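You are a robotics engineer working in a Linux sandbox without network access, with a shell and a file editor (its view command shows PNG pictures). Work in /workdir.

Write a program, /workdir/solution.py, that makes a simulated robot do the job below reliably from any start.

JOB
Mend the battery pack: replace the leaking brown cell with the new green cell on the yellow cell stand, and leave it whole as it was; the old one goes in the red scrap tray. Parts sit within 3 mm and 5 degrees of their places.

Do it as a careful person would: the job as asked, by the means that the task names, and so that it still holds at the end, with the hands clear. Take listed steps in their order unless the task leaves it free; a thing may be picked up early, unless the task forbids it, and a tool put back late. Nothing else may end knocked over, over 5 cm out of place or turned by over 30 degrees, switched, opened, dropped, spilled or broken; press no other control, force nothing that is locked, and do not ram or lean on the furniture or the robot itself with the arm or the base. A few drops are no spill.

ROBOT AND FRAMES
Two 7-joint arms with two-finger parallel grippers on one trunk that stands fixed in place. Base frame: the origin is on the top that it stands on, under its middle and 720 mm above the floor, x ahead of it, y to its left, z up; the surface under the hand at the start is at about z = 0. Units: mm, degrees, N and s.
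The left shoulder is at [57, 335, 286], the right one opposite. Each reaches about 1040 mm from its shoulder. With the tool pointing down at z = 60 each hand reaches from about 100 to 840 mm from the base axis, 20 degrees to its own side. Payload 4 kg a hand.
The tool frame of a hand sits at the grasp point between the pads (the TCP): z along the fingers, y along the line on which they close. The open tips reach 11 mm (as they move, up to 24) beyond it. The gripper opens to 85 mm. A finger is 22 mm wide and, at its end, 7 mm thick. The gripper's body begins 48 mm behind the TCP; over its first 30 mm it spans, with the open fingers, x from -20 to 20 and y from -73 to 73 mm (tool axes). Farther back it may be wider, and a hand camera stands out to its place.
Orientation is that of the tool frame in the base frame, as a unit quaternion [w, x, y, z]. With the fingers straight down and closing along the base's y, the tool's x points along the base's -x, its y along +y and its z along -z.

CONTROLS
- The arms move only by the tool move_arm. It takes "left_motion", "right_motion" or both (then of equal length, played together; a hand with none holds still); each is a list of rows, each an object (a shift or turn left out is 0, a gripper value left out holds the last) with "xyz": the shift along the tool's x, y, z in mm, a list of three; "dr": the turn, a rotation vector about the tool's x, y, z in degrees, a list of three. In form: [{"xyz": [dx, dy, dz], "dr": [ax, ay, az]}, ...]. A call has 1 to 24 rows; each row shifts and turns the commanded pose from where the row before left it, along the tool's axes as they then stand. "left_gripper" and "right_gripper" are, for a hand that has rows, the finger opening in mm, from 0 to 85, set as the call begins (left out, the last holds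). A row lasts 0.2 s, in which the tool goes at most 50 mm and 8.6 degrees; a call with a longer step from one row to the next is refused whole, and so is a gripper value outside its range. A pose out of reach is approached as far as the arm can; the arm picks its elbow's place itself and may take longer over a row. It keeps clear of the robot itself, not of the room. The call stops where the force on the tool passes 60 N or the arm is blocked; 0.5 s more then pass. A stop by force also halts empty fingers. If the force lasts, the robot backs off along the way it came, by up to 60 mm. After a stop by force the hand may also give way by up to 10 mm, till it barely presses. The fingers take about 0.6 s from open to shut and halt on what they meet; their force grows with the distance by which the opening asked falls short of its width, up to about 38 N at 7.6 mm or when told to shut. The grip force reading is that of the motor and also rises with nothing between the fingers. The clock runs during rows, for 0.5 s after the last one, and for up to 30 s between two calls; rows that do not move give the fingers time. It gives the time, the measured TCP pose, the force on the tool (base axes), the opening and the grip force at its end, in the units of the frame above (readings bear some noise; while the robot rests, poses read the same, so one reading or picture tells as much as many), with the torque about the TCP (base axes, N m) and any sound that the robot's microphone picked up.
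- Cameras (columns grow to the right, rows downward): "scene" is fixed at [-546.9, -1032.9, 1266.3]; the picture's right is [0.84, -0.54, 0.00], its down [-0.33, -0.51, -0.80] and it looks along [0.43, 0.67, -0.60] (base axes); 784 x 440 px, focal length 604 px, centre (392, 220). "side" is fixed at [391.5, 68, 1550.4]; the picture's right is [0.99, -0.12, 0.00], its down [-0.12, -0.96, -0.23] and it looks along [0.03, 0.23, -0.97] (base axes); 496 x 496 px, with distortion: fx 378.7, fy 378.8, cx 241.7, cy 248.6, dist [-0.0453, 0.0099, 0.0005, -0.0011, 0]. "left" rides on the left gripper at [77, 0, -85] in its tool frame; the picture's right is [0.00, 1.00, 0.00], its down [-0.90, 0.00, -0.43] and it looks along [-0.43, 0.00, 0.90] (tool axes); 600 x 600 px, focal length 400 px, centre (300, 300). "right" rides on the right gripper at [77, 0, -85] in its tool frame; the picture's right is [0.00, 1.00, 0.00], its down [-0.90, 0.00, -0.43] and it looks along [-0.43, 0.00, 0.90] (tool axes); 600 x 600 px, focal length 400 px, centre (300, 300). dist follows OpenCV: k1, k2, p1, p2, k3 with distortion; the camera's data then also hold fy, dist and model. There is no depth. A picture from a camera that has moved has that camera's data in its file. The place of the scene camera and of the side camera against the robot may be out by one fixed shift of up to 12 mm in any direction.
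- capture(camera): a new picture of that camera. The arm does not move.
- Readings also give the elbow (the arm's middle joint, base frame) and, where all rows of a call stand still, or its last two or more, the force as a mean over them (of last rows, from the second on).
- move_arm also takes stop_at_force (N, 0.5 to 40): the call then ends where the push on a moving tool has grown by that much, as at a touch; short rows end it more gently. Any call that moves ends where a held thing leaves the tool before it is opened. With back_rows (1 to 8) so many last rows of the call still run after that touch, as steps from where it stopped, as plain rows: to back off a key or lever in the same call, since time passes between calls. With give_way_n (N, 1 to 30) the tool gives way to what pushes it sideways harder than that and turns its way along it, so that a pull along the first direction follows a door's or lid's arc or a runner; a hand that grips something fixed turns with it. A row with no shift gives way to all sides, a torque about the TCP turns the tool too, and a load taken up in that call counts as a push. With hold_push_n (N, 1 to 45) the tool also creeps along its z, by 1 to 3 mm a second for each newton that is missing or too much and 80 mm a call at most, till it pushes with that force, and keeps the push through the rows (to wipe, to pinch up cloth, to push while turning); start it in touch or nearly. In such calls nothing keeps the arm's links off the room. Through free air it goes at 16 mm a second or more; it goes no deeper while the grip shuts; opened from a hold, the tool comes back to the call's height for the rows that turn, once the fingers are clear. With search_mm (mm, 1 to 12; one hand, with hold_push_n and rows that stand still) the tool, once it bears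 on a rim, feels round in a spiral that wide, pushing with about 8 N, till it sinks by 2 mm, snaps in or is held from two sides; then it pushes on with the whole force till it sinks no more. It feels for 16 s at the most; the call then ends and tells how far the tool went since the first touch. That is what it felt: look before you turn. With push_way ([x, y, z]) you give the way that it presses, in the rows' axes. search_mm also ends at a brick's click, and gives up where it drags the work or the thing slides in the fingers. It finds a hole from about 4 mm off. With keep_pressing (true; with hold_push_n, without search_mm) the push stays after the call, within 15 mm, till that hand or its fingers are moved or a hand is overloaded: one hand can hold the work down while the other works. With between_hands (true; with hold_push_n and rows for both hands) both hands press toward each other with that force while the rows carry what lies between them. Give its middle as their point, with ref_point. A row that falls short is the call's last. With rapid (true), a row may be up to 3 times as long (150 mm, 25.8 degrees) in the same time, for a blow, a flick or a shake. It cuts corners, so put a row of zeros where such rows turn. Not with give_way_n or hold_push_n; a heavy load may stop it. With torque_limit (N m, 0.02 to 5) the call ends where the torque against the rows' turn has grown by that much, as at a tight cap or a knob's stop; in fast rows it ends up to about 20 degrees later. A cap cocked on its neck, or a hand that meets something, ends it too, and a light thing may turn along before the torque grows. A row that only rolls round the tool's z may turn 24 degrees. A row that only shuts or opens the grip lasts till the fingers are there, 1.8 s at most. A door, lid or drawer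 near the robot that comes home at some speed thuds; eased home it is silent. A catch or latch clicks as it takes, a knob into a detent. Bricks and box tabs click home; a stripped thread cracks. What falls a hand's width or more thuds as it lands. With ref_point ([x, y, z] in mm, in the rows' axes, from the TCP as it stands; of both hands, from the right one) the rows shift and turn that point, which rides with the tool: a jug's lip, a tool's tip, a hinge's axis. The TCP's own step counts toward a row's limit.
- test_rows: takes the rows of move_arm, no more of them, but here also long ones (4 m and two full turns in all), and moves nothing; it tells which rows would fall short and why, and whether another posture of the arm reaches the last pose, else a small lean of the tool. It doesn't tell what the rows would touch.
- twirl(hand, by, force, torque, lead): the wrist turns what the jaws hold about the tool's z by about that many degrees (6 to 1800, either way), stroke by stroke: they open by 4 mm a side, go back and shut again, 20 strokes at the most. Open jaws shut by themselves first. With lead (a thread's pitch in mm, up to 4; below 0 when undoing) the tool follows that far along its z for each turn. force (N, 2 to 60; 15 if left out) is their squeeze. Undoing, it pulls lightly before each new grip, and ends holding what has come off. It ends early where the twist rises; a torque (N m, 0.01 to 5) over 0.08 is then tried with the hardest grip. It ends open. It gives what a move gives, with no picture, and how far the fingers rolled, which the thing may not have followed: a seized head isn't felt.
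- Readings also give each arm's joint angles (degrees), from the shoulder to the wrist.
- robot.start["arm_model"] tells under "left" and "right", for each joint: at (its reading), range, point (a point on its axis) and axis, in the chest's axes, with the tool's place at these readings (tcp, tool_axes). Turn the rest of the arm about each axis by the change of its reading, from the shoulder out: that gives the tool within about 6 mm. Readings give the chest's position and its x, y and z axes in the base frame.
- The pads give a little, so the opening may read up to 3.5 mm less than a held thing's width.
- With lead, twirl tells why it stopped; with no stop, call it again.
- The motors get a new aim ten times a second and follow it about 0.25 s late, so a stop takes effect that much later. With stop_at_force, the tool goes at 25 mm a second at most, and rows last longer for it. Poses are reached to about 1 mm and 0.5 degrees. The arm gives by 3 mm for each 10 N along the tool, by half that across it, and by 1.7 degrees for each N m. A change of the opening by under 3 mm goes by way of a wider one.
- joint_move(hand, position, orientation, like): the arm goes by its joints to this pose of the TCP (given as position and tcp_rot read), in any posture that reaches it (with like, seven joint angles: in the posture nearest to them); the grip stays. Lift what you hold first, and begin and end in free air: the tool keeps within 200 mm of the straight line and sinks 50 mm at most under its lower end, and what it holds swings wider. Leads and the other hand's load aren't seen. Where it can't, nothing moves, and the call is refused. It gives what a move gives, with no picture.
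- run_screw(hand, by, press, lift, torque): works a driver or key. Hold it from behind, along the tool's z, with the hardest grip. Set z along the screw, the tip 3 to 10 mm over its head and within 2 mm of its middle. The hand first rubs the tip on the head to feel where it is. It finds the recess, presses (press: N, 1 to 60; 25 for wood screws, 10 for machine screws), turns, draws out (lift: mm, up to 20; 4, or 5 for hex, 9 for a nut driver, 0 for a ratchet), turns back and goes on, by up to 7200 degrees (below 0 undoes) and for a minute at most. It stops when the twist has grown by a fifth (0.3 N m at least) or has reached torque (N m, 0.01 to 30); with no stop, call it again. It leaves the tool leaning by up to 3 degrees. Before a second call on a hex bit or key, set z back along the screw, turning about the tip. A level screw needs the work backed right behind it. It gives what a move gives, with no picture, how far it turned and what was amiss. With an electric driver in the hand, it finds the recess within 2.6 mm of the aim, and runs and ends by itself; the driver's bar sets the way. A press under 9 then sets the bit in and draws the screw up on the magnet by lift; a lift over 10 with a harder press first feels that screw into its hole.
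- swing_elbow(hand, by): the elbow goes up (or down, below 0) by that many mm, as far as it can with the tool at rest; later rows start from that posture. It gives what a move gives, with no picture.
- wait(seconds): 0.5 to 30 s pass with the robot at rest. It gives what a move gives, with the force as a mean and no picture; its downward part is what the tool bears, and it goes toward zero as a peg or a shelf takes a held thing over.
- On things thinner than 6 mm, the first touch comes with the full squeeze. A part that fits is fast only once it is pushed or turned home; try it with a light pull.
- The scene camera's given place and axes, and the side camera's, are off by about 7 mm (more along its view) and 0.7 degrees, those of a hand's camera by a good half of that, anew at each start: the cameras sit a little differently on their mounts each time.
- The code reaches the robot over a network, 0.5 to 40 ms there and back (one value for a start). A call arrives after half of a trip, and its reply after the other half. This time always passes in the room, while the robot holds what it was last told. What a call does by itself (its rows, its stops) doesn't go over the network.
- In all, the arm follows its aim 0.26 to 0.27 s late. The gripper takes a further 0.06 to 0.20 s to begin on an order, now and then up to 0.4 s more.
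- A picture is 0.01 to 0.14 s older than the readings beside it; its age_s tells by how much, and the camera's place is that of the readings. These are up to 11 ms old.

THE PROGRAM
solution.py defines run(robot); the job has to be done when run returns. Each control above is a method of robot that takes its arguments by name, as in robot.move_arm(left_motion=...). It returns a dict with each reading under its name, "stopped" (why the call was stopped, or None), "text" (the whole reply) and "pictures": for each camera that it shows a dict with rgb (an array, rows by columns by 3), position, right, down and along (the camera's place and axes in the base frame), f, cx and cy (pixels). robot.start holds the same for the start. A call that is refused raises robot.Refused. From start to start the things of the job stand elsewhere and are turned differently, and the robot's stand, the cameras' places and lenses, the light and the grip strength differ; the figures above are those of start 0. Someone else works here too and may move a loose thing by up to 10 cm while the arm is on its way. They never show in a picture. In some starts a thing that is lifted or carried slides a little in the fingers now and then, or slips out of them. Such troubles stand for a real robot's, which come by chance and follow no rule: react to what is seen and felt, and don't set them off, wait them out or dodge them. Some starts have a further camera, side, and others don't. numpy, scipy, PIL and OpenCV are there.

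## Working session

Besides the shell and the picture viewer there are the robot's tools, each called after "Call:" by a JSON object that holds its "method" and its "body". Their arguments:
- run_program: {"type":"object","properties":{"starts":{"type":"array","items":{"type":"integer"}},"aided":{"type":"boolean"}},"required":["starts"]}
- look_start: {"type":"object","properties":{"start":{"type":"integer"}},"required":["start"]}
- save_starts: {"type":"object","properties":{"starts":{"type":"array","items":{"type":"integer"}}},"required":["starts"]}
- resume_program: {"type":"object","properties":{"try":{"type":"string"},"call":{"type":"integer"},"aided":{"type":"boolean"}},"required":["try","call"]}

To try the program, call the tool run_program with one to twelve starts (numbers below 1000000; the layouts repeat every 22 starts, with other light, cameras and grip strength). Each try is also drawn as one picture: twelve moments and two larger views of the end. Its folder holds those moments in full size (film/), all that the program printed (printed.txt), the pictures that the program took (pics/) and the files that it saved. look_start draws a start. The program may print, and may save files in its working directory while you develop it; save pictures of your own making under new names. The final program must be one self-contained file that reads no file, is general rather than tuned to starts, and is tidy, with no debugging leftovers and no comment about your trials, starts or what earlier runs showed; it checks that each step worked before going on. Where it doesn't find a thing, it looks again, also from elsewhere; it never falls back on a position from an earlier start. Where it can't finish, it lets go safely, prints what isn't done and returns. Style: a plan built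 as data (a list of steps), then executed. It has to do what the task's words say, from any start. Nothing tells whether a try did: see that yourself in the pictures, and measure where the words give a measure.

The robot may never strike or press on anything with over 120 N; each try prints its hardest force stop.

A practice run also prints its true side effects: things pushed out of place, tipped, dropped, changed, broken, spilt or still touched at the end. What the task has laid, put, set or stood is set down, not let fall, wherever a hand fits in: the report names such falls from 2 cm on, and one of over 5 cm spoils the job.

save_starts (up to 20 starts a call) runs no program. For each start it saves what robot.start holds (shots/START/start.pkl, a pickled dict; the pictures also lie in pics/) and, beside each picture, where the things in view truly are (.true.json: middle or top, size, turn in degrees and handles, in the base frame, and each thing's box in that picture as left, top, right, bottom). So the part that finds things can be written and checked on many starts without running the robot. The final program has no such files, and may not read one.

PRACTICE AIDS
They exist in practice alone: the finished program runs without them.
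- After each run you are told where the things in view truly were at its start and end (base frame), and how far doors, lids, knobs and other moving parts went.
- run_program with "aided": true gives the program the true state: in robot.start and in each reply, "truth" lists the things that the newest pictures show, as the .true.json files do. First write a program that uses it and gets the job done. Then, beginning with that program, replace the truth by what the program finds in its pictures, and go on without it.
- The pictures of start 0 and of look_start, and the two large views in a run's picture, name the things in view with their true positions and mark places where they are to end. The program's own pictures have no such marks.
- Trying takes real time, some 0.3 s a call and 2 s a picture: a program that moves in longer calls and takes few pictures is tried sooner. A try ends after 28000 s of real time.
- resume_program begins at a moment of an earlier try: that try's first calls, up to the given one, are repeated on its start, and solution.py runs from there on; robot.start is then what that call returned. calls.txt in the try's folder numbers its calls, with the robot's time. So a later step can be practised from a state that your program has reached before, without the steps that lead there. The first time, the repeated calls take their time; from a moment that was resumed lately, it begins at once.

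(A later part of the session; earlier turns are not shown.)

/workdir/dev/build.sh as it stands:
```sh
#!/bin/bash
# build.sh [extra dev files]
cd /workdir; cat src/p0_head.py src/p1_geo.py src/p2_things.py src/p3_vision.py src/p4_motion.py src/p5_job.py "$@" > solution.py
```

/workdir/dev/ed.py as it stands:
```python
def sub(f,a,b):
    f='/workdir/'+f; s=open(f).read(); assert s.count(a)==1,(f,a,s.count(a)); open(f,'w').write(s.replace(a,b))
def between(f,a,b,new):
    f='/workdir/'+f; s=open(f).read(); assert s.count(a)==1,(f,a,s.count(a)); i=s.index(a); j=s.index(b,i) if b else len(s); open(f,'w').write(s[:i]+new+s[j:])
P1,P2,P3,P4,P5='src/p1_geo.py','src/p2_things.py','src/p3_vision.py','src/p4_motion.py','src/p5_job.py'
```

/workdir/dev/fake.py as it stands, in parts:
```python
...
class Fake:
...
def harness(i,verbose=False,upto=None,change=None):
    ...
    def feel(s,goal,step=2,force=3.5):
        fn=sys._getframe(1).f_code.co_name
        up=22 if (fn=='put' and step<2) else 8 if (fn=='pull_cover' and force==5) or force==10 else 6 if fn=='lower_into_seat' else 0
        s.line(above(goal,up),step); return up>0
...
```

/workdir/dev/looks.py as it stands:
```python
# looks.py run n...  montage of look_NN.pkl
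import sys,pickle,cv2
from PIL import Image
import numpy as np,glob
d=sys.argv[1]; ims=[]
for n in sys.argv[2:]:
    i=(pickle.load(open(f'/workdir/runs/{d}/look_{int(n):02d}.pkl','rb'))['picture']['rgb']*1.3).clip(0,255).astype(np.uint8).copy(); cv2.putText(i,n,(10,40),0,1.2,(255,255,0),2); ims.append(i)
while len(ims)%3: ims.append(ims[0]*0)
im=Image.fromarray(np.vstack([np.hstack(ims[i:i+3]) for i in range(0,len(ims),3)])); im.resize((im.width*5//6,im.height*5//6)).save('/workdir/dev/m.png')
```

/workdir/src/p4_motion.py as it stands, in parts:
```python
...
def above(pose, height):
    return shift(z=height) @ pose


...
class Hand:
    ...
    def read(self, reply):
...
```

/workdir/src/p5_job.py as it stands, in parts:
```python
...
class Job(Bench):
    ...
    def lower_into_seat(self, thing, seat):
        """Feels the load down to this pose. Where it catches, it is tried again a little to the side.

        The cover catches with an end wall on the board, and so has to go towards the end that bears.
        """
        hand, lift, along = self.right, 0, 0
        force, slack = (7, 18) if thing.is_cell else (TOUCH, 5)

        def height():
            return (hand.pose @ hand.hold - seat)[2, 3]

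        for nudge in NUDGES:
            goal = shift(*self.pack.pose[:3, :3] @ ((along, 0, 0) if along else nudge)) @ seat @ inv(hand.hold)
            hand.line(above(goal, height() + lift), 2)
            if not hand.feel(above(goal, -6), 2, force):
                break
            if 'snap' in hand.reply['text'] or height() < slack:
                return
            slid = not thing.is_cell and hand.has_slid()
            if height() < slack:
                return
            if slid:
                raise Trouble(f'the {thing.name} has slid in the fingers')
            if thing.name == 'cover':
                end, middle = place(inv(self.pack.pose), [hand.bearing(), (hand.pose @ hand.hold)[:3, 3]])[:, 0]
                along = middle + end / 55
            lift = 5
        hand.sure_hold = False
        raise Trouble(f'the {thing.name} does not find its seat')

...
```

```bash
cd /workdir && (python dev/fake.py 0 1 2 3 | cut -c1-260 & python dev/fake.py 12 14 17 21 | cut -c1-260; wait); dev/build.sh dev/dbg.py
```

```text
0 cpu25 sim275 c142 p37 hold56 l^cover:0 v315,-200l0t0h93 r^board:0 v90,150l0t0h114 r^old:13 v36,-198l49t62h103 r^new:0 v149,43l0t0h102 r^board:0 v155,65l0t0h111 r^cover:0 v155,65l0t0h102 r^cover:0 v155,65l0t0h0
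1 cpu24 sim297 c152 p37 hold44 l^cover:0 v315,-250l0t0h96 r^board:0 v90,150l0t0h127 r^old:25 v36,-198l37t62h102 r^new:13 v124,10l13t0h108 r^board:0 v132,31l0t0h102 r^cover:12 v132,31l12t0h102 r^cover:0 v132,31l0t0h0
2 cpu28 sim335 c168 p41 hold44 l^cover:12 v40,125l12t0h102 r^board:0 v215,250l0t0h114 r^old:13 v36,-198l49t62h109 r^new:45 v390,-125l45t0h45 r^new:0 v175,109l0t0h119 r^board:0 v159,125l0t0h102 r^cover:0 v159,125l0t0h113 r^cover:0 v159,125l0t0h0
3 cpu24 sim276 c149 p37 hold44 l^cover:12 v340,-225l12t0h104 r^board:0 v90,125l0t0h114 r^old:13 v36,-198l49t62h103 r^new:0 v175,164l0t0h102 r^board:0 v174,187l0t0h117 r^cover:0 v174,187l0t0h102 r^cover:0 v174,187l0t0h0
12 cpu42 sim392 c201 p45 hold44 l^cover:12 v340,-225l12t0h97 r^board:0 v390,-325l0t0h146 r^old:13 v36,-198l49t62h107 r^new:35 v231,-328l35t90h45 r^new:55 v265,-150l35t0h104 r^new:0 v152,105l0t0h102 r^board:0 v145,127l0t0h132 r^cover:0 v145,127l0t0h111 r^cover:
14 cpu23 sim306 c159 p37 hold44 l^cover:12 v365,-175l12t0h108 r^board:0 v15,150l0t0h114 r^old:13 v36,-198l49t62h118 r^new:13 v113,89l13t0h102 r^board:0 v108,111l0t0h113 r^cover:0 v108,111l0t0h206 r^cover:0 v108,111l0t0h0
17 cpu21 sim296 c150 p37 hold56 l^cover:24 v315,-225l24t0h96 r^board:0 v215,50l0t0h114 r^old:13 v36,-198l49t62h109 r^new:0 v125,152l0t0h102 r^board:0 v132,174l0t0h102 r^cover:12 v132,174l12t0h102 r^cover:0 v132,174l0t0h0
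21 cpu24 sim302 c156 p37 hold44 l^cover:24 v365,-150l24t0h104 r^board:0 v65,150l0t0h114 r^old:13 v36,-198l49t62h126 r^new:13 v196,166l13t0h132 r^board:0 v198,189l0t0h102 r^cover:0 v198,189l0t0h111 r^cover:0 v198,189l0t0h0
```

Call:
{"method": "run_program", "body": {"starts": [2217,2222,2223,2224,2225,2226,2227,2228,2229,2230,2231,2232], "aided": true}}

```text
start 2217: the program ran to its end; ended at 490 s after 256 calls; force stops 0; side effects: none; picture: runs/041_start2217/film.png
truly, at the start (base frame, mm): battery pack case middle [127.0, 157.0, 39.0], turned -109.0 degrees; green cell middle [160.0, 3.0, 33.0], turned -153.0 degrees; pack cover middle [132.0, 174.0, 61.0], turned -109.0 degrees; red scrap tray top [60.0, -170.0, 3.0], turned -90.0 degrees; leaflet middle [351.0, 135.0, 133.0], turned -85.0 degrees; yellow cell stand middle [180.0, -125.0, 10.0], turned -90.0 degrees; soldering station switch middle [764.0, 669.0, 47.0], slid to 0.0 (shut 0.0, open 8.0); soldering station plug middle [774.0, 500.0, 20.0], turned 90.0 degrees; soldering station middle [788.0, 635.0, 12.0], turned -180.0 degrees; soldering heat dial middle [808.0, 667.0, 48.0], turned to 0.0 degrees (shut 0.0, open 120.0); soldering station cord middle [818.0, 516.0, 38.0]; red scrap tray middle [60.0, -170.0, 12.0], turned -90.0 degrees
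truly, at the end (base frame, mm): battery pack case middle [127.0, 158.0, 39.0], turned -109.0 degrees; green cell middle [125.0, 153.0, 37.0], turned -160.0 degrees; pack cover middle [132.0, 175.0, 61.0], turned -109.0 degrees; leaking brown cell middle [51.0, -192.0, 12.0], turned -40.0 degrees; red scrap tray top [60.0, -170.0, 3.0], turned -90.0 degrees; alcohol bottle cap middle [280.0, -660.0, 117.0], turned 90.0 degrees; parts washing cup middle [320.0, -560.0, 25.0], turned 90.0 degrees; cleaning alcohol bottle middle [280.0, -660.0, 58.0], turned 90.0 degrees; dusting brush middle [148.0, -515.0, 4.0], turned 10.0 degrees; blackened fuse middle [150.0, -400.0, 3.0], turned 100.0 degrees
truly, parts that move: soldering station switch slides from 0 (shut) to 8 (open) mm: 0 at the start, 0 to 0 on the way, 0 at the end; soldering heat dial turns from 0 (shut) to 120 (open) degrees: 0 at the start, 0 to 0 on the way, 0 at the end; spares drawer slides from 0 (shut) to 280 (open) mm: 0 at the start, 0 to 0 on the way, 0 at the end
fit the new cell: the right arm has lost the new cell
The pack is mended.

start 2222: the program ran to its end; ended at 338 s after 187 calls; force stops 0; side effects: none; picture: runs/041_start2222/film.png
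truly, at the start (base frame, mm): battery pack case middle [150.0, 48.0, 39.0], turned -106.0 degrees; green cell middle [248.0, 41.0, 33.0], turned -26.0 degrees; pack cover middle [155.0, 64.0, 61.0], turned -106.0 degrees; red scrap tray top [60.0, -170.0, 3.0], turned -90.0 degrees; leaflet middle [393.0, 160.0, 133.0], turned -93.0 degrees; yellow cell stand middle [180.0, -125.0, 10.0], turned -90.0 degrees
truly, at the end (base frame, mm): battery pack case middle [149.0, 49.0, 39.0], turned -107.0 degrees; green cell middle [147.0, 43.0, 37.0], turned -129.0 degrees; pack cover middle [154.0, 65.0, 61.0], turned -106.0 degrees; leaking brown cell middle [51.0, -182.0, 12.0], turned 141.0 degrees; red scrap tray top [60.0, -170.0, 3.0], turned -90.0 degrees; alcohol bottle cap middle [280.0, -660.0, 117.0], turned 90.0 degrees; parts washing cup middle [320.0, -560.0, 25.0], turned 90.0 degrees; cleaning alcohol bottle middle [280.0, -660.0, 58.0], turned 90.0 degrees; dusting brush middle [148.0, -515.0, 4.0], turned 10.0 degrees; blackened fuse middle [150.0, -400.0, 3.0], turned 100.0 degrees
truly, parts that move: spares drawer slides from 0 (shut) to 280 (open) mm: 0 at the start, 0 to 0 on the way, 0 at the end; tool drawer slides from 0 (shut) to 280 (open) mm: 0 at the start, 0 to 0 on the way, 0 at the end
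The pack is mended.

start 2223: the program ran to its end; ended at 366 s after 194 calls; force stops 0; side effects: none; picture: runs/041_start2223/film.png
truly, at the start (base frame, mm): battery pack case middle [126.0, 15.0, 39.0], turned -111.0 degrees; green cell middle [242.0, -5.0, 33.0], turned 158.0 degrees; pack cover middle [132.0, 31.0, 61.0], turned -111.0 degrees; red scrap tray top [60.0, -170.0, 3.0], turned -90.0 degrees; leaflet middle [396.0, 69.0, 133.0], turned -88.0 degrees; yellow cell stand middle [180.0, -125.0, 10.0], turned -90.0 degrees
truly, at the end (base frame, mm): battery pack case middle [125.0, 15.0, 39.0], turned -112.0 degrees; green cell middle [123.0, 10.0, 37.0], turned 16.0 degrees; pack cover middle [131.0, 31.0, 61.0], turned -112.0 degrees; leaking brown cell middle [56.0, -188.0, 12.0], turned 138.0 degrees; red scrap tray top [60.0, -170.0, 3.0], turned -90.0 degrees; alcohol bottle cap middle [280.0, -660.0, 117.0], turned 90.0 degrees; parts washing cup middle [320.0, -560.0, 25.0], turned 90.0 degrees; cleaning alcohol bottle middle [280.0, -660.0, 58.0], turned 90.0 degrees; dusting brush middle [148.0, -515.0, 4.0], turned 10.0 degrees; blackened fuse middle [150.0, -400.0, 3.0], turned 100.0 degrees
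truly, parts that move: spares drawer slides from 0 (shut) to 280 (open) mm: 0 at the start, 0 to 0 on the way, 0 at the end; tool drawer slides from 0 (shut) to 280 (open) mm: 0 at the start, 0 to 0 on the way, 0 at the end
fit the cover: the cover has slid in the fingers
The pack is mended.

start 2224: the program ran to its end; ended at 412 s after 224 calls; force stops 0; side effects: none; picture: runs/041_start2224/film.png
truly, at the start (base frame, mm): battery pack case middle [171.0, 113.0, 39.0], turned -45.0 degrees; green cell middle [285.0, -137.0, 9.0], turned -153.0 degrees; pack cover middle [159.0, 125.0, 61.0], turned -45.0 degrees; red scrap tray top [60.0, -170.0, 3.0], turned -90.0 degrees; leaflet middle [401.0, 191.0, 133.0], turned -95.0 degrees; yellow cell stand middle [233.0, -94.0, 10.0], turned -61.0 degrees
truly, at the end (base frame, mm): battery pack case middle [171.0, 114.0, 39.0], turned -45.0 degrees; green cell middle [126.0, 159.0, 37.0], turned -46.0 degrees; green cell middle [143.0, 142.0, 37.0], turned -45.0 degrees; green cell middle [175.0, 109.0, 37.0], turned 28.0 degrees; blue contact board middle [158.0, 126.0, 76.0], turned -45.0 degrees; pack cover middle [158.0, 126.0, 61.0], turned -45.0 degrees; red scrap tray top [59.0, -170.0, 3.0], turned -90.0 degrees; parts washing cup middle [320.0, -560.0, 25.0], turned 90.0 degrees; cleaning alcohol bottle middle [280.0, -660.0, 58.0], turned 90.0 degrees; dusting brush middle [148.0, -515.0, 4.0], turned 10.0 degrees; blackened fuse middle [150.0, -400.0, 3.0], turned 100.0 degrees
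truly, parts that move: spares drawer slides from 0 (shut) to 280 (open) mm: 0 at the start, 0 to 0 on the way, 0 at the end; tool drawer slides from 0 (shut) to 280 (open) mm: 0 at the start, 0 to 0 on the way, 0 at the end
The pack is mended.

start 2225: the program ran to its end; ended at 335 s after 191 calls; force stops 0; side effects: none; picture: runs/041_start2225/film.png
truly, at the start (base frame, mm): battery pack case middle [175.0, 170.0, 39.0], turned -88.0 degrees; green cell middle [209.0, -7.0, 33.0], turned -6.0 degrees; pack cover middle [174.0, 187.0, 61.0], turned -88.0 degrees; red scrap tray top [60.0, -170.0, 3.0], turned -90.0 degrees; leaflet middle [400.0, 99.0, 133.0], turned -90.0 degrees; yellow cell stand middle [180.0, -125.0, 10.0], turned -90.0 degrees
truly, at the end (base frame, mm): battery pack case middle [173.0, 170.0, 39.0], turned -88.0 degrees; green cell middle [174.0, 164.0, 37.0], turned 61.0 degrees; pack cover middle [173.0, 188.0, 61.0], turned -88.0 degrees; leaking brown cell middle [52.0, -184.0, 12.0], turned -39.0 degrees; red scrap tray top [60.0, -170.0, 3.0], turned -90.0 degrees; alcohol bottle cap middle [280.0, -660.0, 117.0], turned 90.0 degrees; parts washing cup middle [320.0, -560.0, 25.0], turned 90.0 degrees; cleaning alcohol bottle middle [280.0, -660.0, 58.0], turned 90.0 degrees; dusting brush middle [148.0, -515.0, 4.0], turned 10.0 degrees; blackened fuse middle [150.0, -400.0, 3.0], turned 100.0 degrees
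truly, parts that move: spares drawer slides from 0 (shut) to 280 (open) mm: 0 at the start, 0 to 0 on the way, 0 at the end; tool drawer slides from 0 (shut) to 280 (open) mm: 0 at the start, 0 to 0 on the way, 0 at the end
The pack is mended.

start 2226: the program ran to its end; ended at 428 s after 199 calls; force stops 0; side effects: none; picture: runs/041_start2226/film.png
truly, at the start (base frame, mm): battery pack case middle [116.0, 212.0, 39.0], turned -15.0 degrees; green cell middle [124.0, -107.0, 33.0], turned -178.0 degrees; pack cover middle [99.0, 217.0, 61.0], turned -15.0 degrees; red scrap tray top [129.0, 7.0, 3.0], turned 95.0 degrees; leaflet middle [383.0, 181.0, 133.0], turned -84.0 degrees; red scrap tray middle [129.0, 7.0, 12.0], turned 95.0 degrees; yellow cell stand middle [180.0, -125.0, 10.0], turned -90.0 degrees; soldering station switch middle [764.0, 669.0, 47.0], slid to 0.0 (shut 0.0, open 8.0)
truly, at the end (base frame, mm): battery pack case middle [120.0, 213.0, 39.0], turned -15.0 degrees; green cell middle [126.0, 211.0, 37.0], turned 78.0 degrees; pack cover middle [103.0, 217.0, 61.0], turned -15.0 degrees; leaking brown cell middle [121.0, -11.0, 12.0], turned -33.0 degrees; red scrap tray top [129.0, 7.0, 3.0], turned 95.0 degrees; alcohol bottle cap middle [280.0, -660.0, 117.0], turned 90.0 degrees; parts washing cup middle [320.0, -560.0, 25.0], turned 90.0 degrees; cleaning alcohol bottle middle [280.0, -660.0, 58.0], turned 90.0 degrees; dusting brush middle [148.0, -515.0, 4.0], turned 10.0 degrees; blackened fuse middle [150.0, -400.0, 3.0], turned 100.0 degrees
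truly, parts that move: soldering station switch slides from 0 (shut) to 8 (open) mm: 0 at the start, 0 to 0 on the way, 0 at the end; spares drawer slides from 0 (shut) to 280 (open) mm: 0 at the start, 0 to 0 on the way, 0 at the end; tool drawer slides from 0 (shut) to 280 (open) mm: 0 at the start, 0 to 0 on the way, 0 at the end
take the contact board off: the right arm has lost the board
The pack is mended.

start 2227: the program ran to its end; ended at 375 s after 197 calls; force stops 0; side effects: none; picture: runs/041_start2227/film.png
truly, at the start (base frame, mm): battery pack case middle [121.0, 44.0, 39.0], turned -88.0 degrees; green cell middle [153.0, -203.0, 33.0], turned -57.0 degrees; pack cover middle [121.0, 61.0, 61.0], turned -88.0 degrees; red scrap tray top [60.0, -170.0, 3.0], turned -90.0 degrees; leaflet middle [393.0, 188.0, 133.0], turned -78.0 degrees; yellow cell stand middle [180.0, -125.0, 10.0], turned -90.0 degrees
truly, at the end (base frame, mm): battery pack case middle [122.0, 44.0, 39.0], turned -88.0 degrees; green cell middle [122.0, 38.0, 37.0], turned -47.0 degrees; pack cover middle [122.0, 62.0, 61.0], turned -89.0 degrees; leaking brown cell middle [50.0, -183.0, 12.0], turned 141.0 degrees; red scrap tray top [59.0, -170.0, 3.0], turned -90.0 degrees; alcohol bottle cap middle [280.0, -660.0, 117.0], turned 90.0 degrees; parts washing cup middle [320.0, -560.0, 25.0], turned 90.0 degrees; cleaning alcohol bottle middle [280.0, -660.0, 58.0], turned 90.0 degrees; dusting brush middle [148.0, -515.0, 4.0], turned 10.0 degrees
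truly, parts that move: spares drawer slides from 0 (shut) to 280 (open) mm: 0 at the start, 0 to 0 on the way, 0 at the end; tool drawer slides from 0 (shut) to 280 (open) mm: 0 at the start, 0 to 0 on the way, 0 at the end
fit the contact board: the fingers shut to 0 mm instead of on the board
The pack is mended.

start 2228: the program ran to its end; ended at 464 s after 227 calls; force stops 0; side effects: none; picture: runs/041_start2228/film.png
truly, at the start (base frame, mm): battery pack case middle [111.0, 196.0, 39.0], turned -20.0 degrees; green cell middle [120.0, -105.0, 33.0], turned -9.0 degrees; pack cover middle [95.0, 202.0, 61.0], turned -20.0 degrees; red scrap tray top [168.0, 29.0, 3.0], turned 172.0 degrees; leaflet middle [408.0, 66.0, 133.0], turned -91.0 degrees; red scrap tray middle [168.0, 29.0, 12.0], turned 172.0 degrees; yellow cell stand middle [180.0, -125.0, 10.0], turned -90.0 degrees
truly, at the end (base frame, mm): battery pack case middle [107.0, 197.0, 39.0], turned -20.0 degrees; green cell middle [112.0, 195.0, 37.0], turned -45.0 degrees; pack cover middle [90.0, 203.0, 61.0], turned -20.0 degrees; leaking brown cell middle [150.0, 37.0, 12.0], turned 81.0 degrees; red scrap tray top [168.0, 29.0, 3.0], turned 172.0 degrees; alcohol bottle cap middle [280.0, -660.0, 117.0], turned 90.0 degrees; parts washing cup middle [320.0, -560.0, 25.0], turned 90.0 degrees; cleaning alcohol bottle middle [280.0, -660.0, 58.0], turned 90.0 degrees; dusting brush middle [148.0, -515.0, 4.0], turned 10.0 degrees; blackened fuse middle [150.0, -400.0, 3.0], turned 100.0 degrees
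truly, parts that move: spares drawer slides from 0 (shut) to 280 (open) mm: 0 at the start, 0 to 0 on the way, 0 at the end; tool drawer slides from 0 (shut) to 280 (open) mm: 0 at the start, 0 to 0 on the way, 0 at the end
fit the new cell: the right arm stopped 6 mm short
fit the contact board: the fingers shut to 0 mm instead of on the board
The pack is mended.

start 2229: the program ran to its end; ended at 353 s after 195 calls; force stops 0; side effects: none; picture: runs/041_start2229/film.png
truly, at the start (base frame, mm): battery pack case middle [187.0, 126.0, 39.0], turned -97.0 degrees; green cell middle [202.0, -196.0, 33.0], turned -131.0 degrees; pack cover middle [189.0, 143.0, 61.0], turned -97.0 degrees; red scrap tray top [60.0, -170.0, 3.0], turned -90.0 degrees; leaflet middle [363.0, 210.0, 133.0], turned -86.0 degrees; yellow cell stand middle [180.0, -125.0, 10.0], turned -90.0 degrees; soldering station plug middle [774.0, 500.0, 20.0], turned 90.0 degrees
truly, at the end (base frame, mm): battery pack case middle [187.0, 127.0, 39.0], turned -96.0 degrees; pack cover middle [189.0, 144.0, 61.0], turned -97.0 degrees; leaking brown cell middle [50.0, -182.0, 12.0], turned 142.0 degrees; red scrap tray top [59.0, -171.0, 3.0], turned -90.0 degrees; alcohol bottle cap middle [280.0, -660.0, 117.0], turned 90.0 degrees; parts washing cup middle [320.0, -560.0, 25.0], turned 90.0 degrees; cleaning alcohol bottle middle [280.0, -660.0, 58.0], turned 90.0 degrees; dusting brush middle [148.0, -515.0, 4.0], turned 10.0 degrees; blackened fuse middle [150.0, -400.0, 3.0], turned 100.0 degrees
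truly, parts that move: spares drawer slides from 0 (shut) to 280 (open) mm: 0 at the start, 0 to 0 on the way, 0 at the end; tool drawer slides from 0 (shut) to 280 (open) mm: 0 at the start, 0 to 0 on the way, 0 at the end
The pack is mended.

start 2230: the program ran to its end; ended at 374 s after 195 calls; force stops 0; side effects: none; picture: runs/041_start2230/film.png
truly, at the start (base frame, mm): battery pack case middle [144.0, 59.0, 39.0], turned -45.0 degrees; green cell middle [101.0, 212.0, 33.0], turned -91.0 degrees; pack cover middle [132.0, 72.0, 61.0], turned -45.0 degrees; red scrap tray top [60.0, -170.0, 3.0], turned -90.0 degrees; leaflet middle [406.0, 78.0, 133.0], turned -108.0 degrees; yellow cell stand middle [180.0, -125.0, 10.0], turned -90.0 degrees; soldering station plug middle [774.0, 500.0, 20.0], turned 90.0 degrees
truly, at the end (base frame, mm): battery pack case middle [145.0, 57.0, 39.0], turned -45.0 degrees; green cell middle [149.0, 53.0, 37.0], turned 157.0 degrees; pack cover middle [133.0, 70.0, 61.0], turned -45.0 degrees; leaking brown cell middle [51.0, -183.0, 12.0], turned -39.0 degrees; red scrap tray top [60.0, -170.0, 3.0], turned -90.0 degrees; alcohol bottle cap middle [280.0, -660.0, 117.0], turned 90.0 degrees; parts washing cup middle [320.0, -560.0, 25.0], turned 90.0 degrees; cleaning alcohol bottle middle [280.0, -660.0, 58.0], turned 90.0 degrees; dusting brush middle [148.0, -515.0, 4.0], turned 10.0 degrees; blackened fuse middle [150.0, -400.0, 3.0], turned 100.0 degrees
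truly, parts that move: spares drawer slides from 0 (shut) to 280 (open) mm: 0 at the start, 0 to 0 on the way, 0 at the end; tool drawer slides from 0 (shut) to 280 (open) mm: 0 at the start, 0 to 0 on the way, 0 at the end
The pack is mended.

start 2231: the program ran to its end; ended at 413 s after 212 calls; force stops 0; side effects: none; picture: runs/041_start2231/film.png
truly, at the start (base frame, mm): battery pack case middle [166.0, 158.0, 39.0], turned -40.0 degrees; green cell middle [217.0, -28.0, 33.0], turned -65.0 degrees; pack cover middle [152.0, 170.0, 61.0], turned -40.0 degrees; red scrap tray top [60.0, -170.0, 3.0], turned -90.0 degrees; leaflet middle [383.0, 78.0, 133.0], turned -87.0 degrees; yellow cell stand middle [180.0, -125.0, 10.0], turned -90.0 degrees; soldering station plug middle [774.0, 500.0, 20.0], turned 90.0 degrees
truly, at the end (base frame, mm): battery pack case middle [165.0, 156.0, 39.0], turned -39.0 degrees; green cell middle [169.0, 153.0, 37.0], turned -84.0 degrees; pack cover middle [151.0, 167.0, 61.0], turned -39.0 degrees; leaking brown cell middle [57.0, -190.0, 12.0], turned -40.0 degrees; red scrap tray top [60.0, -170.0, 3.0], turned -90.0 degrees; alcohol bottle cap middle [280.0, -660.0, 117.0], turned 90.0 degrees; parts washing cup middle [320.0, -560.0, 25.0], turned 90.0 degrees; cleaning alcohol bottle middle [280.0, -660.0, 58.0], turned 90.0 degrees; dusting brush middle [148.0, -515.0, 4.0], turned 10.0 degrees
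truly, parts that move: spares drawer slides from 0 (shut) to 280 (open) mm: 0 at the start, 0 to 0 on the way, 0 at the end; tool drawer slides from 0 (shut) to 280 (open) mm: 0 at the start, 0 to 0 on the way, 0 at the end
fit the cover: the right arm has lost the cover
The pack is mended.

start 2232: the program ran to its end; ended at 435 s after 224 calls; force stops 0; side effects: none; picture: runs/041_start2232/film.png
truly, at the start (base frame, mm): battery pack case middle [115.0, 178.0, 39.0], turned -128.0 degrees; green cell middle [193.0, 14.0, 33.0], turned 151.0 degrees; pack cover middle [126.0, 192.0, 61.0], turned -128.0 degrees; red scrap tray top [60.0, -170.0, 3.0], turned -90.0 degrees; leaflet middle [359.0, 84.0, 133.0], turned -94.0 degrees; yellow cell stand middle [180.0, -125.0, 10.0], turned -90.0 degrees
truly, at the end (base frame, mm): battery pack case middle [114.0, 178.0, 39.0], turned -128.0 degrees; green cell middle [110.0, 174.0, 37.0], turned -179.0 degrees; pack cover middle [124.0, 192.0, 61.0], turned -128.0 degrees; leaking brown cell middle [55.0, -189.0, 12.0], turned -41.0 degrees; red scrap tray top [60.0, -170.0, 3.0], turned -90.0 degrees; alcohol bottle cap middle [280.0, -660.0, 117.0], turned 90.0 degrees; parts washing cup middle [320.0, -560.0, 25.0], turned 90.0 degrees; cleaning alcohol bottle middle [280.0, -660.0, 58.0], turned 90.0 degrees; dusting brush middle [148.0, -515.0, 4.0], turned 10.0 degrees; blackened fuse middle [150.0, -400.0, 3.0], turned 100.0 degrees
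truly, parts that move: spares drawer slides from 0 (shut) to 280 (open) mm: 0 at the start, 0 to 0 on the way, 0 at the end; tool drawer slides from 0 (shut) to 280 (open) mm: 0 at the start, 0 to 0 on the way, 0 at the end
take the cover off: the right arm finds no clear way
The pack is mended.
```

```bash
cd /workdir; grep -B8 -A8 "shut to 0" runs/041_start2227/log.txt | cut -c1-200; echo ------; grep -B8 -A6 "6 mm short" runs/041_start2228/log.txt | cut -c1-200;  echo; grep -B5 -A5 "shut to 0" runs/041_start2228/log.txt | cut -c1-200; echo -----; grep -B8 -A3 "no clear way" runs/041_start2232/log.txt | cut -c1-250; echo ----; tail -22 runs/041_start2224/log.txt | cut -c1-200
```

```text
   t243 c123 right [121.7  40.3  64.9] F[0.4 0.4 0.9] gap 18.1 touch
  #25 pack 0.98 n289 [121.7  43.7  39. ] err [-0.3  0.7  0. ] yaw -88.5/-88.0 tilt 0.0/0
  #25 new cell 1.00 n29 [121.4  37.3  36.9] err [ 0.4  0.3 -0.1] yaw -88.5/-47.0 tilt 0.0/0
== see that the pack holds five green cells t248 c127
  #26 pack 0.94 n265 [121.5  43.1  39. ] err [-0.5  0.1  0. ] yaw -88.5/-88.0 tilt 0.0/0
== fit the contact board t250 c129
  #27 board 0.94 n173 [215.4  76.4   7. ] err [0.4 0.4 0. ] yaw -90.1/-90.0 tilt 0.0/0
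  #28 board 0.99 n224 [215.2  76.1   7. ] err [ 0.2  0.1 -0. ] yaw -90.2/-90.0 tilt 0.0/0
fit the contact board: the fingers shut to 0 mm instead of on the board
  #29 pack 0.96 n236 [121.5  43.2  39. ] err [-0.5  0.2  0. ] yaw -88.5/-88.0 tilt 0.0/0
== fit the contact board t275 c142
  #30 board 0.87 n175 [289.4  21.7   7. ] err [ 0.4 -0.3  0. ] yaw -90.4/-90.0 tilt 0.0/0
  #31 board 0.89 n201 [289.4  22.2   7. ] err [ 0.4  0.2 -0. ] yaw -90.4/-90.0 tilt 0.0/0
   grasp right board gap 15.7 tcp [288.9  22.5  26.9] lean 0 F[-0.3  0.1  0.4]
  #32 held board 0.95 n158 d [ 0.  0.  0. -0. -0. -0.] [290.3  22.3  52.5] err [0.3 0.3 0.5] yaw -90.3/-90.0 tilt 0.1/0
  #33 held board 1.00 n166 d [ 0.  0.  0. -0. -0. -0.] [190.5  63.5 139.4] err [-0.5  0.5  0.4] yaw -88.4/-88.0 tilt 0.3/0
  #33 pack 0.99 n306 [121.8  43.2  39. ] err [-0.2  0.2  0. ] yaw -88.4/-88.0 tilt 0.0/0
------
== fit the new cell t232 c114
  #21 new cell 1.00 n85 [ 119.9 -104.8   32.5] err [-0.1  0.2 -0.5] yaw -4.3/-9.0 tilt 0.0/0
  #22 new cell 0.91 n94 [ 120.2 -104.9   32.5] err [ 0.2  0.1 -0.5] yaw -9.7/-9.0 tilt 0.0/0
   grasp right new cell gap 17.6 tcp [ 121.4 -104.9   61.7] lean 13 F[-0.1 -0.1  0.2]
  #23 held new cell 0.84 n80 d [ 0.  0.  0. -0.  0.  0.] [ 120.1 -104.8   77.9] err [ 0.1  0.2 -0.1] yaw -164.4/-9.0 tilt 0.3/0
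  #24 held new cell 1.00 n94 d [ 0.  0.  0. -0.  0.  0.] [ 92.4 127.5 133.8] err [ 0.4 -0.5 -0.2] yaw 160.8/-44.0 tilt 0.1/0
  #24 pack 0.87 n257 [110.8 195.1  39. ] err [0.8 0.1 0. ] yaw -19.8/-20.0 tilt 0.0/0
   seat [117.  192.9  65.7]
fit the new cell: the right arm stopped 6 mm short
== fit the new cell t270 c132
  #25 held new cell 1.00 n94 d [ 0.  0.  0. -0.  0.  0.] [113.3  98.7 164.9] err [ 0.3 -0.3 -0.1] yaw 160.0/-45.0 tilt 0.1/0
  #25 pack 0.88 n232 [108.9 195.3  39. ] err [-0.1 -0.7  0. ] yaw -20.1/-20.0 tilt 0.0/0
   seat [115.1 193.1  65.7]
   t285 c138 right [113.8 193.7  65.5] F[ 0.2 -0.4  1. ] gap 17.6 touch
  #26 pack 0.91 n226 [106.4 196.2  39. ] err [-0.6  0.2  0. ] yaw -19.7/-20.0 tilt 0.0/0

== see that the pack holds five green cells t295 c145
  #27 pack 0.96 n295 [107.3 196.7  39. ] err [ 0.3  0.7 -0. ] yaw -19.8/-20.0 tilt 0.0/0
== fit the contact board t310 c149
  #28 board 0.99 n180 [214.8 275.7   7. ] err [-0.2 -0.3  0. ] yaw -60.0/-60.0 tilt 0.0/0
  #29 board 1.00 n227 [214.7 275.4   7. ] err [-0.3 -0.6  0. ] yaw -60.1/-60.0 tilt 0.0/0
fit the contact board: the fingers shut to 0 mm instead of on the board
  #30 pack 0.90 n211 [107.6 196.5  39. ] err [ 0.6  0.5 -0. ] yaw -20.0/-20.0 tilt 0.0/0
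== fit the contact board t348 c165
  #31 board 0.86 n137 [254.3 346.6   7. ] err [ 0.3 -0.4  0. ] yaw -59.8/-60.0 tilt 0.0/0
  #32 board 0.96 n219 [253.8 346.3   7. ] err [-0.2 -0.7  0. ] yaw -59.8/-60.0 tilt 0.0/0
   grasp right board gap 15.8 tcp [255.7 342.3  29.3] lean 12 F[-0.1 -0.2  0.3]
-----
  #7 stand 1.00 n58 [ 180.2 -125.8   10. ] err [ 0.2 -0.8 -0. ] yaw -0.1/-90.0 tilt 0.0/0
  #7 new cell 0.83 n24 [192.9  13.6  32.5] err [-0.1 -0.4 -0.5] yaw 34.6/151.0 tilt 0.0/0
  mount right [-0.72, -3.67, -14.6, -0.44, -0.11, -0.38] [115.1 177.9  39. ] err [ 0.1 -0.1  0. ] yaw -127.9/-128.0 tilt 0.0/0
== look at the new cell t33 c21
  #8 new cell 1.00 n40 [192.7  13.6  32.5] err [-0.3 -0.4 -0.5] yaw 32.6/151.0 tilt 0.0/0
== take the cover off t36 c23
  #9 pack 0.91 n636 [114.9 177.9  39. ] err [-0.1 -0.1  0. ] yaw -127.8/-128.0 tilt 0.0/0
   REFUSED [ 49.2  17.5   0.5  93.2   1.2  70.4 -36.4] [ 82.7  37.5   0.   83.4   0.   59.2 -30.5] [125.6 191.8 149. ] [128.8  26.7  10.3]
take the cover off: the right arm finds no clear way
  #10 pack 1.00 n440 [114.8 177.7  39. ] err [-0.2 -0.3  0. ] yaw -127.9/-128.0 tilt 0.0/0
== take the cover off t104 c51
  #11 pack 0.99 n592 [115.2 177.9  39. ] err [ 0.2 -0.1  0. ] yaw -127.8/-128.0 tilt 0.0/0
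----
   grasp right cover gap 41.8 tcp [ 40.4 124.5  54.8] lean 0 F[ 0.1 -0.2  0.3]
  #39 held cover 0.76 n390 d [ 0.  0.  0. -0.  0.  0.] [ 40.7 124.6  78. ] err [-0.3  0.6 -0. ] yaw -59.9/-60.0 tilt 0.2/0
  #40 held cover 0.82 n418 d [ 0.  0.  0. -0.  0.  0.] [222.5 188.7 132.7] err [-0.5  0.7 -0.3] yaw -45.6/-46.0 tilt 0.3/0
  #40 pack 0.91 n374 [170.6 113.2  39. ] err [-0.4  0.2 -0. ] yaw -45.3/-45.0 tilt 0.0/0
   seat [158.3 125.7  84.8]
   t366 c194 right [157.3 127.  124.4] F[ 0.4  0.5 -1.1] gap 41.8 touch
  #41 held cover 0.84 n426 d [ 0.  0.  0. -0.  0.  0.] [157.3 126.8 100.6] err [-0.7 -0.2 -0.4] yaw -45.3/-45.0 tilt 0.3/1
   weight 0.45
   t372 c199 right [158.3 124.9 126.6] F[-0.1 -0.3 -0.2] gap 41.8 touch
  #42 held cover 0.81 n409 d [ 0.  0.  0. -0.  0.  0.] [158.3 124.7 102.8] err [-0.7 -0.3 -0.2] yaw -45.3/-45.0 tilt 0.3/1
   weight -2.31
   t383 c205 right [157.9 126.7  85.1] F[ 0.8 -1.6 -1.5] gap 41.8 touch heard: snap
  #43 pack 0.94 n704 [170.4 114.   39. ] err [ 0.4  0.  -0. ] yaw -45.1/-45.0 tilt 0.0/0
  #43 cover 0.95 n509 [158.1 126.2  61.5] err [0.1 0.2 0.5] yaw -45.1/-45.0 tilt 0.5/0
== press the cover home and try it t386 c209
  #44 pack 0.93 n688 [170.5 114.1  39. ] err [ 0.5  0.1 -0. ] yaw -45.1/-45.0 tilt 0.0/0
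   grasp right cover gap 41.9 tcp [157.6 125.8  86.5] lean 0 F[0.1 0.2 0.2]
   t397 c216 right [157.6 125.8  86.5] F[ 0.1 -0.4 -0.2] gap 41.9 touch
   weight 4.22
   t403 c219 right [158.6 126.1  86.6] F[-1.2 -0.7 -0.1] gap 41.9 touch
== take the hands away t406 c221
The pack is mended.
```

View /workdir/runs/041_start2224/film.png

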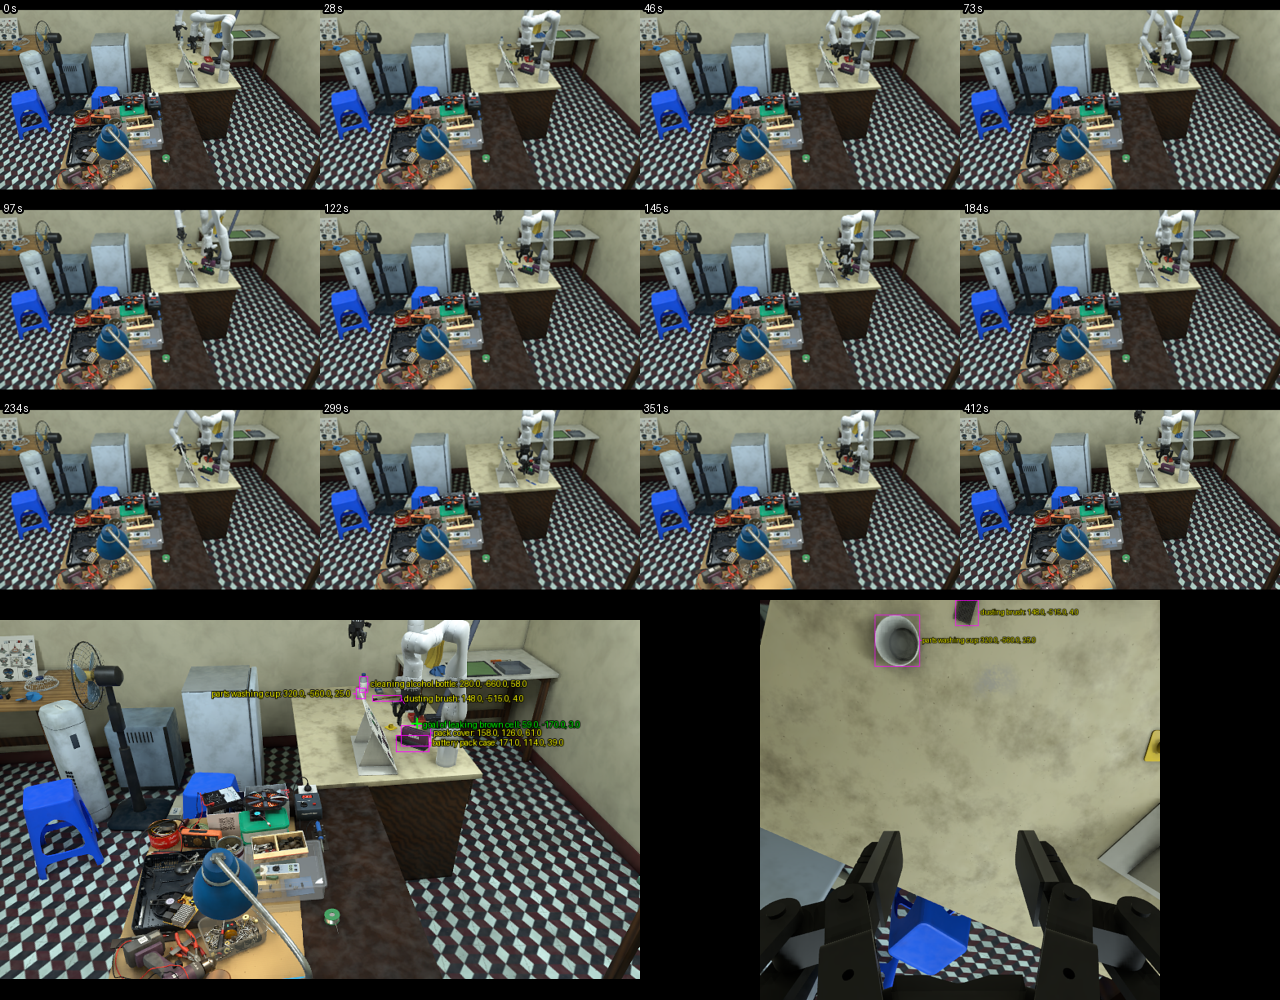

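```bash
cd /workdir && sed -n 122,140p runs/041_start2228/calls.txt | cut -c1-330; grep -n "tray" runs/041_start2224/log.txt | cut -c1-200; python dev/looks.py 041_start2224 $(grep "tray" runs/041_start2224/log.txt | tail -1 | sed 's/ *#\([0-9]*\).*/\1/') 1 2
```

```text
122 241.8 s move_arm
123 244.7 s move_arm
124 244.7 s capture
125 248.8 s joint_move
126 248.8 s capture
127 250.8 s joint_move
128 251.5 s move_arm
129 256.8 s move_arm
130 261.9 s move_arm
131 267.2 s move_arm
132 269.6 s move_arm
133 271.8 s joint_move
134 271.8 s capture
135 273.8 s joint_move
136 274.5 s move_arm
137 279.8 s move_arm
138 285.2 s move_arm
139 286.2 s move_arm
140 287.7 s move_arm
5:  #1 tray 0.98 n122 [  66.  -173.7    3. ] err [ 6.  -3.7  0. ] yaw 90.2/-90.0 tilt 0.0/None
15:  #7 tray 1.00 n126 [  60.1 -169.5    3. ] err [0.1 0.5 0. ] yaw 89.9/-90.0 tilt 0.0/None
40:== put the leaking cell in the scrap tray t162 c85
45:  #19 tray 0.90 n217 [  59.6 -170.3    3. ] err [-0.4 -0.3  0. ] yaw 90.0/-90.0 tilt 0.0/None
47:  #20 tray 1.00 n217 [  59.5 -170.7    3. ] err [ 0.5 -0.7 -0. ] yaw 89.9/-90.0 tilt 0.0/None
```

```bash
cd /workdir && cat > dev/t0.py <<'E'
exec(open('/workdir/dev/ed.py').read())
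sub(P5,"hand.feel(above(goal, -6), 2, force)","hand.feel(above(goal, -9), 2, force)")
E
python dev/t0.py; sed -i 's/else 6 if fn==/else 9 if fn==/' dev/fake.py; dev/build.sh dev/dbg.py dev/rdrop.py; cat dev/sum.py
```

```text
import sys,glob,re
for d in sorted(glob.glob(f'/workdir/runs/{sys.argv[1]}_*')):
    L=open(d+'/log.txt').read().split('\n'); out=[]; n=None
    for l in L:
        if l.startswith('== '): step=l
        if l.startswith('   seat'): n=[]; z=float(l.strip('] ').split()[-1]); out.append(n)
        elif n is not None and 'touch' in l and l.startswith('   t'): n.append(round(float(l.split(']')[0].split()[-1])-z))
        elif l.startswith('== '): n=None
    lows=[' '.join(l.split()[:5]) for l in L if re.search(r' 0\.[0-5]\d n\d',l) or 'NOT SEEN' in l]
    slides=[l.split('held ')[1].split(']')[0] for l in L if 'held' in l and ' d [' in l and max(abs(float(x)) for x in l.split(' d [')[1].split(']')[0].split()[:3])>4]
    print(d.split('/')[-1],out,'| low',lows,'| slid',slides,'|',[l.strip()[:110] for l in L if 'REFUSED' in l or 'left the tool' in l])
```

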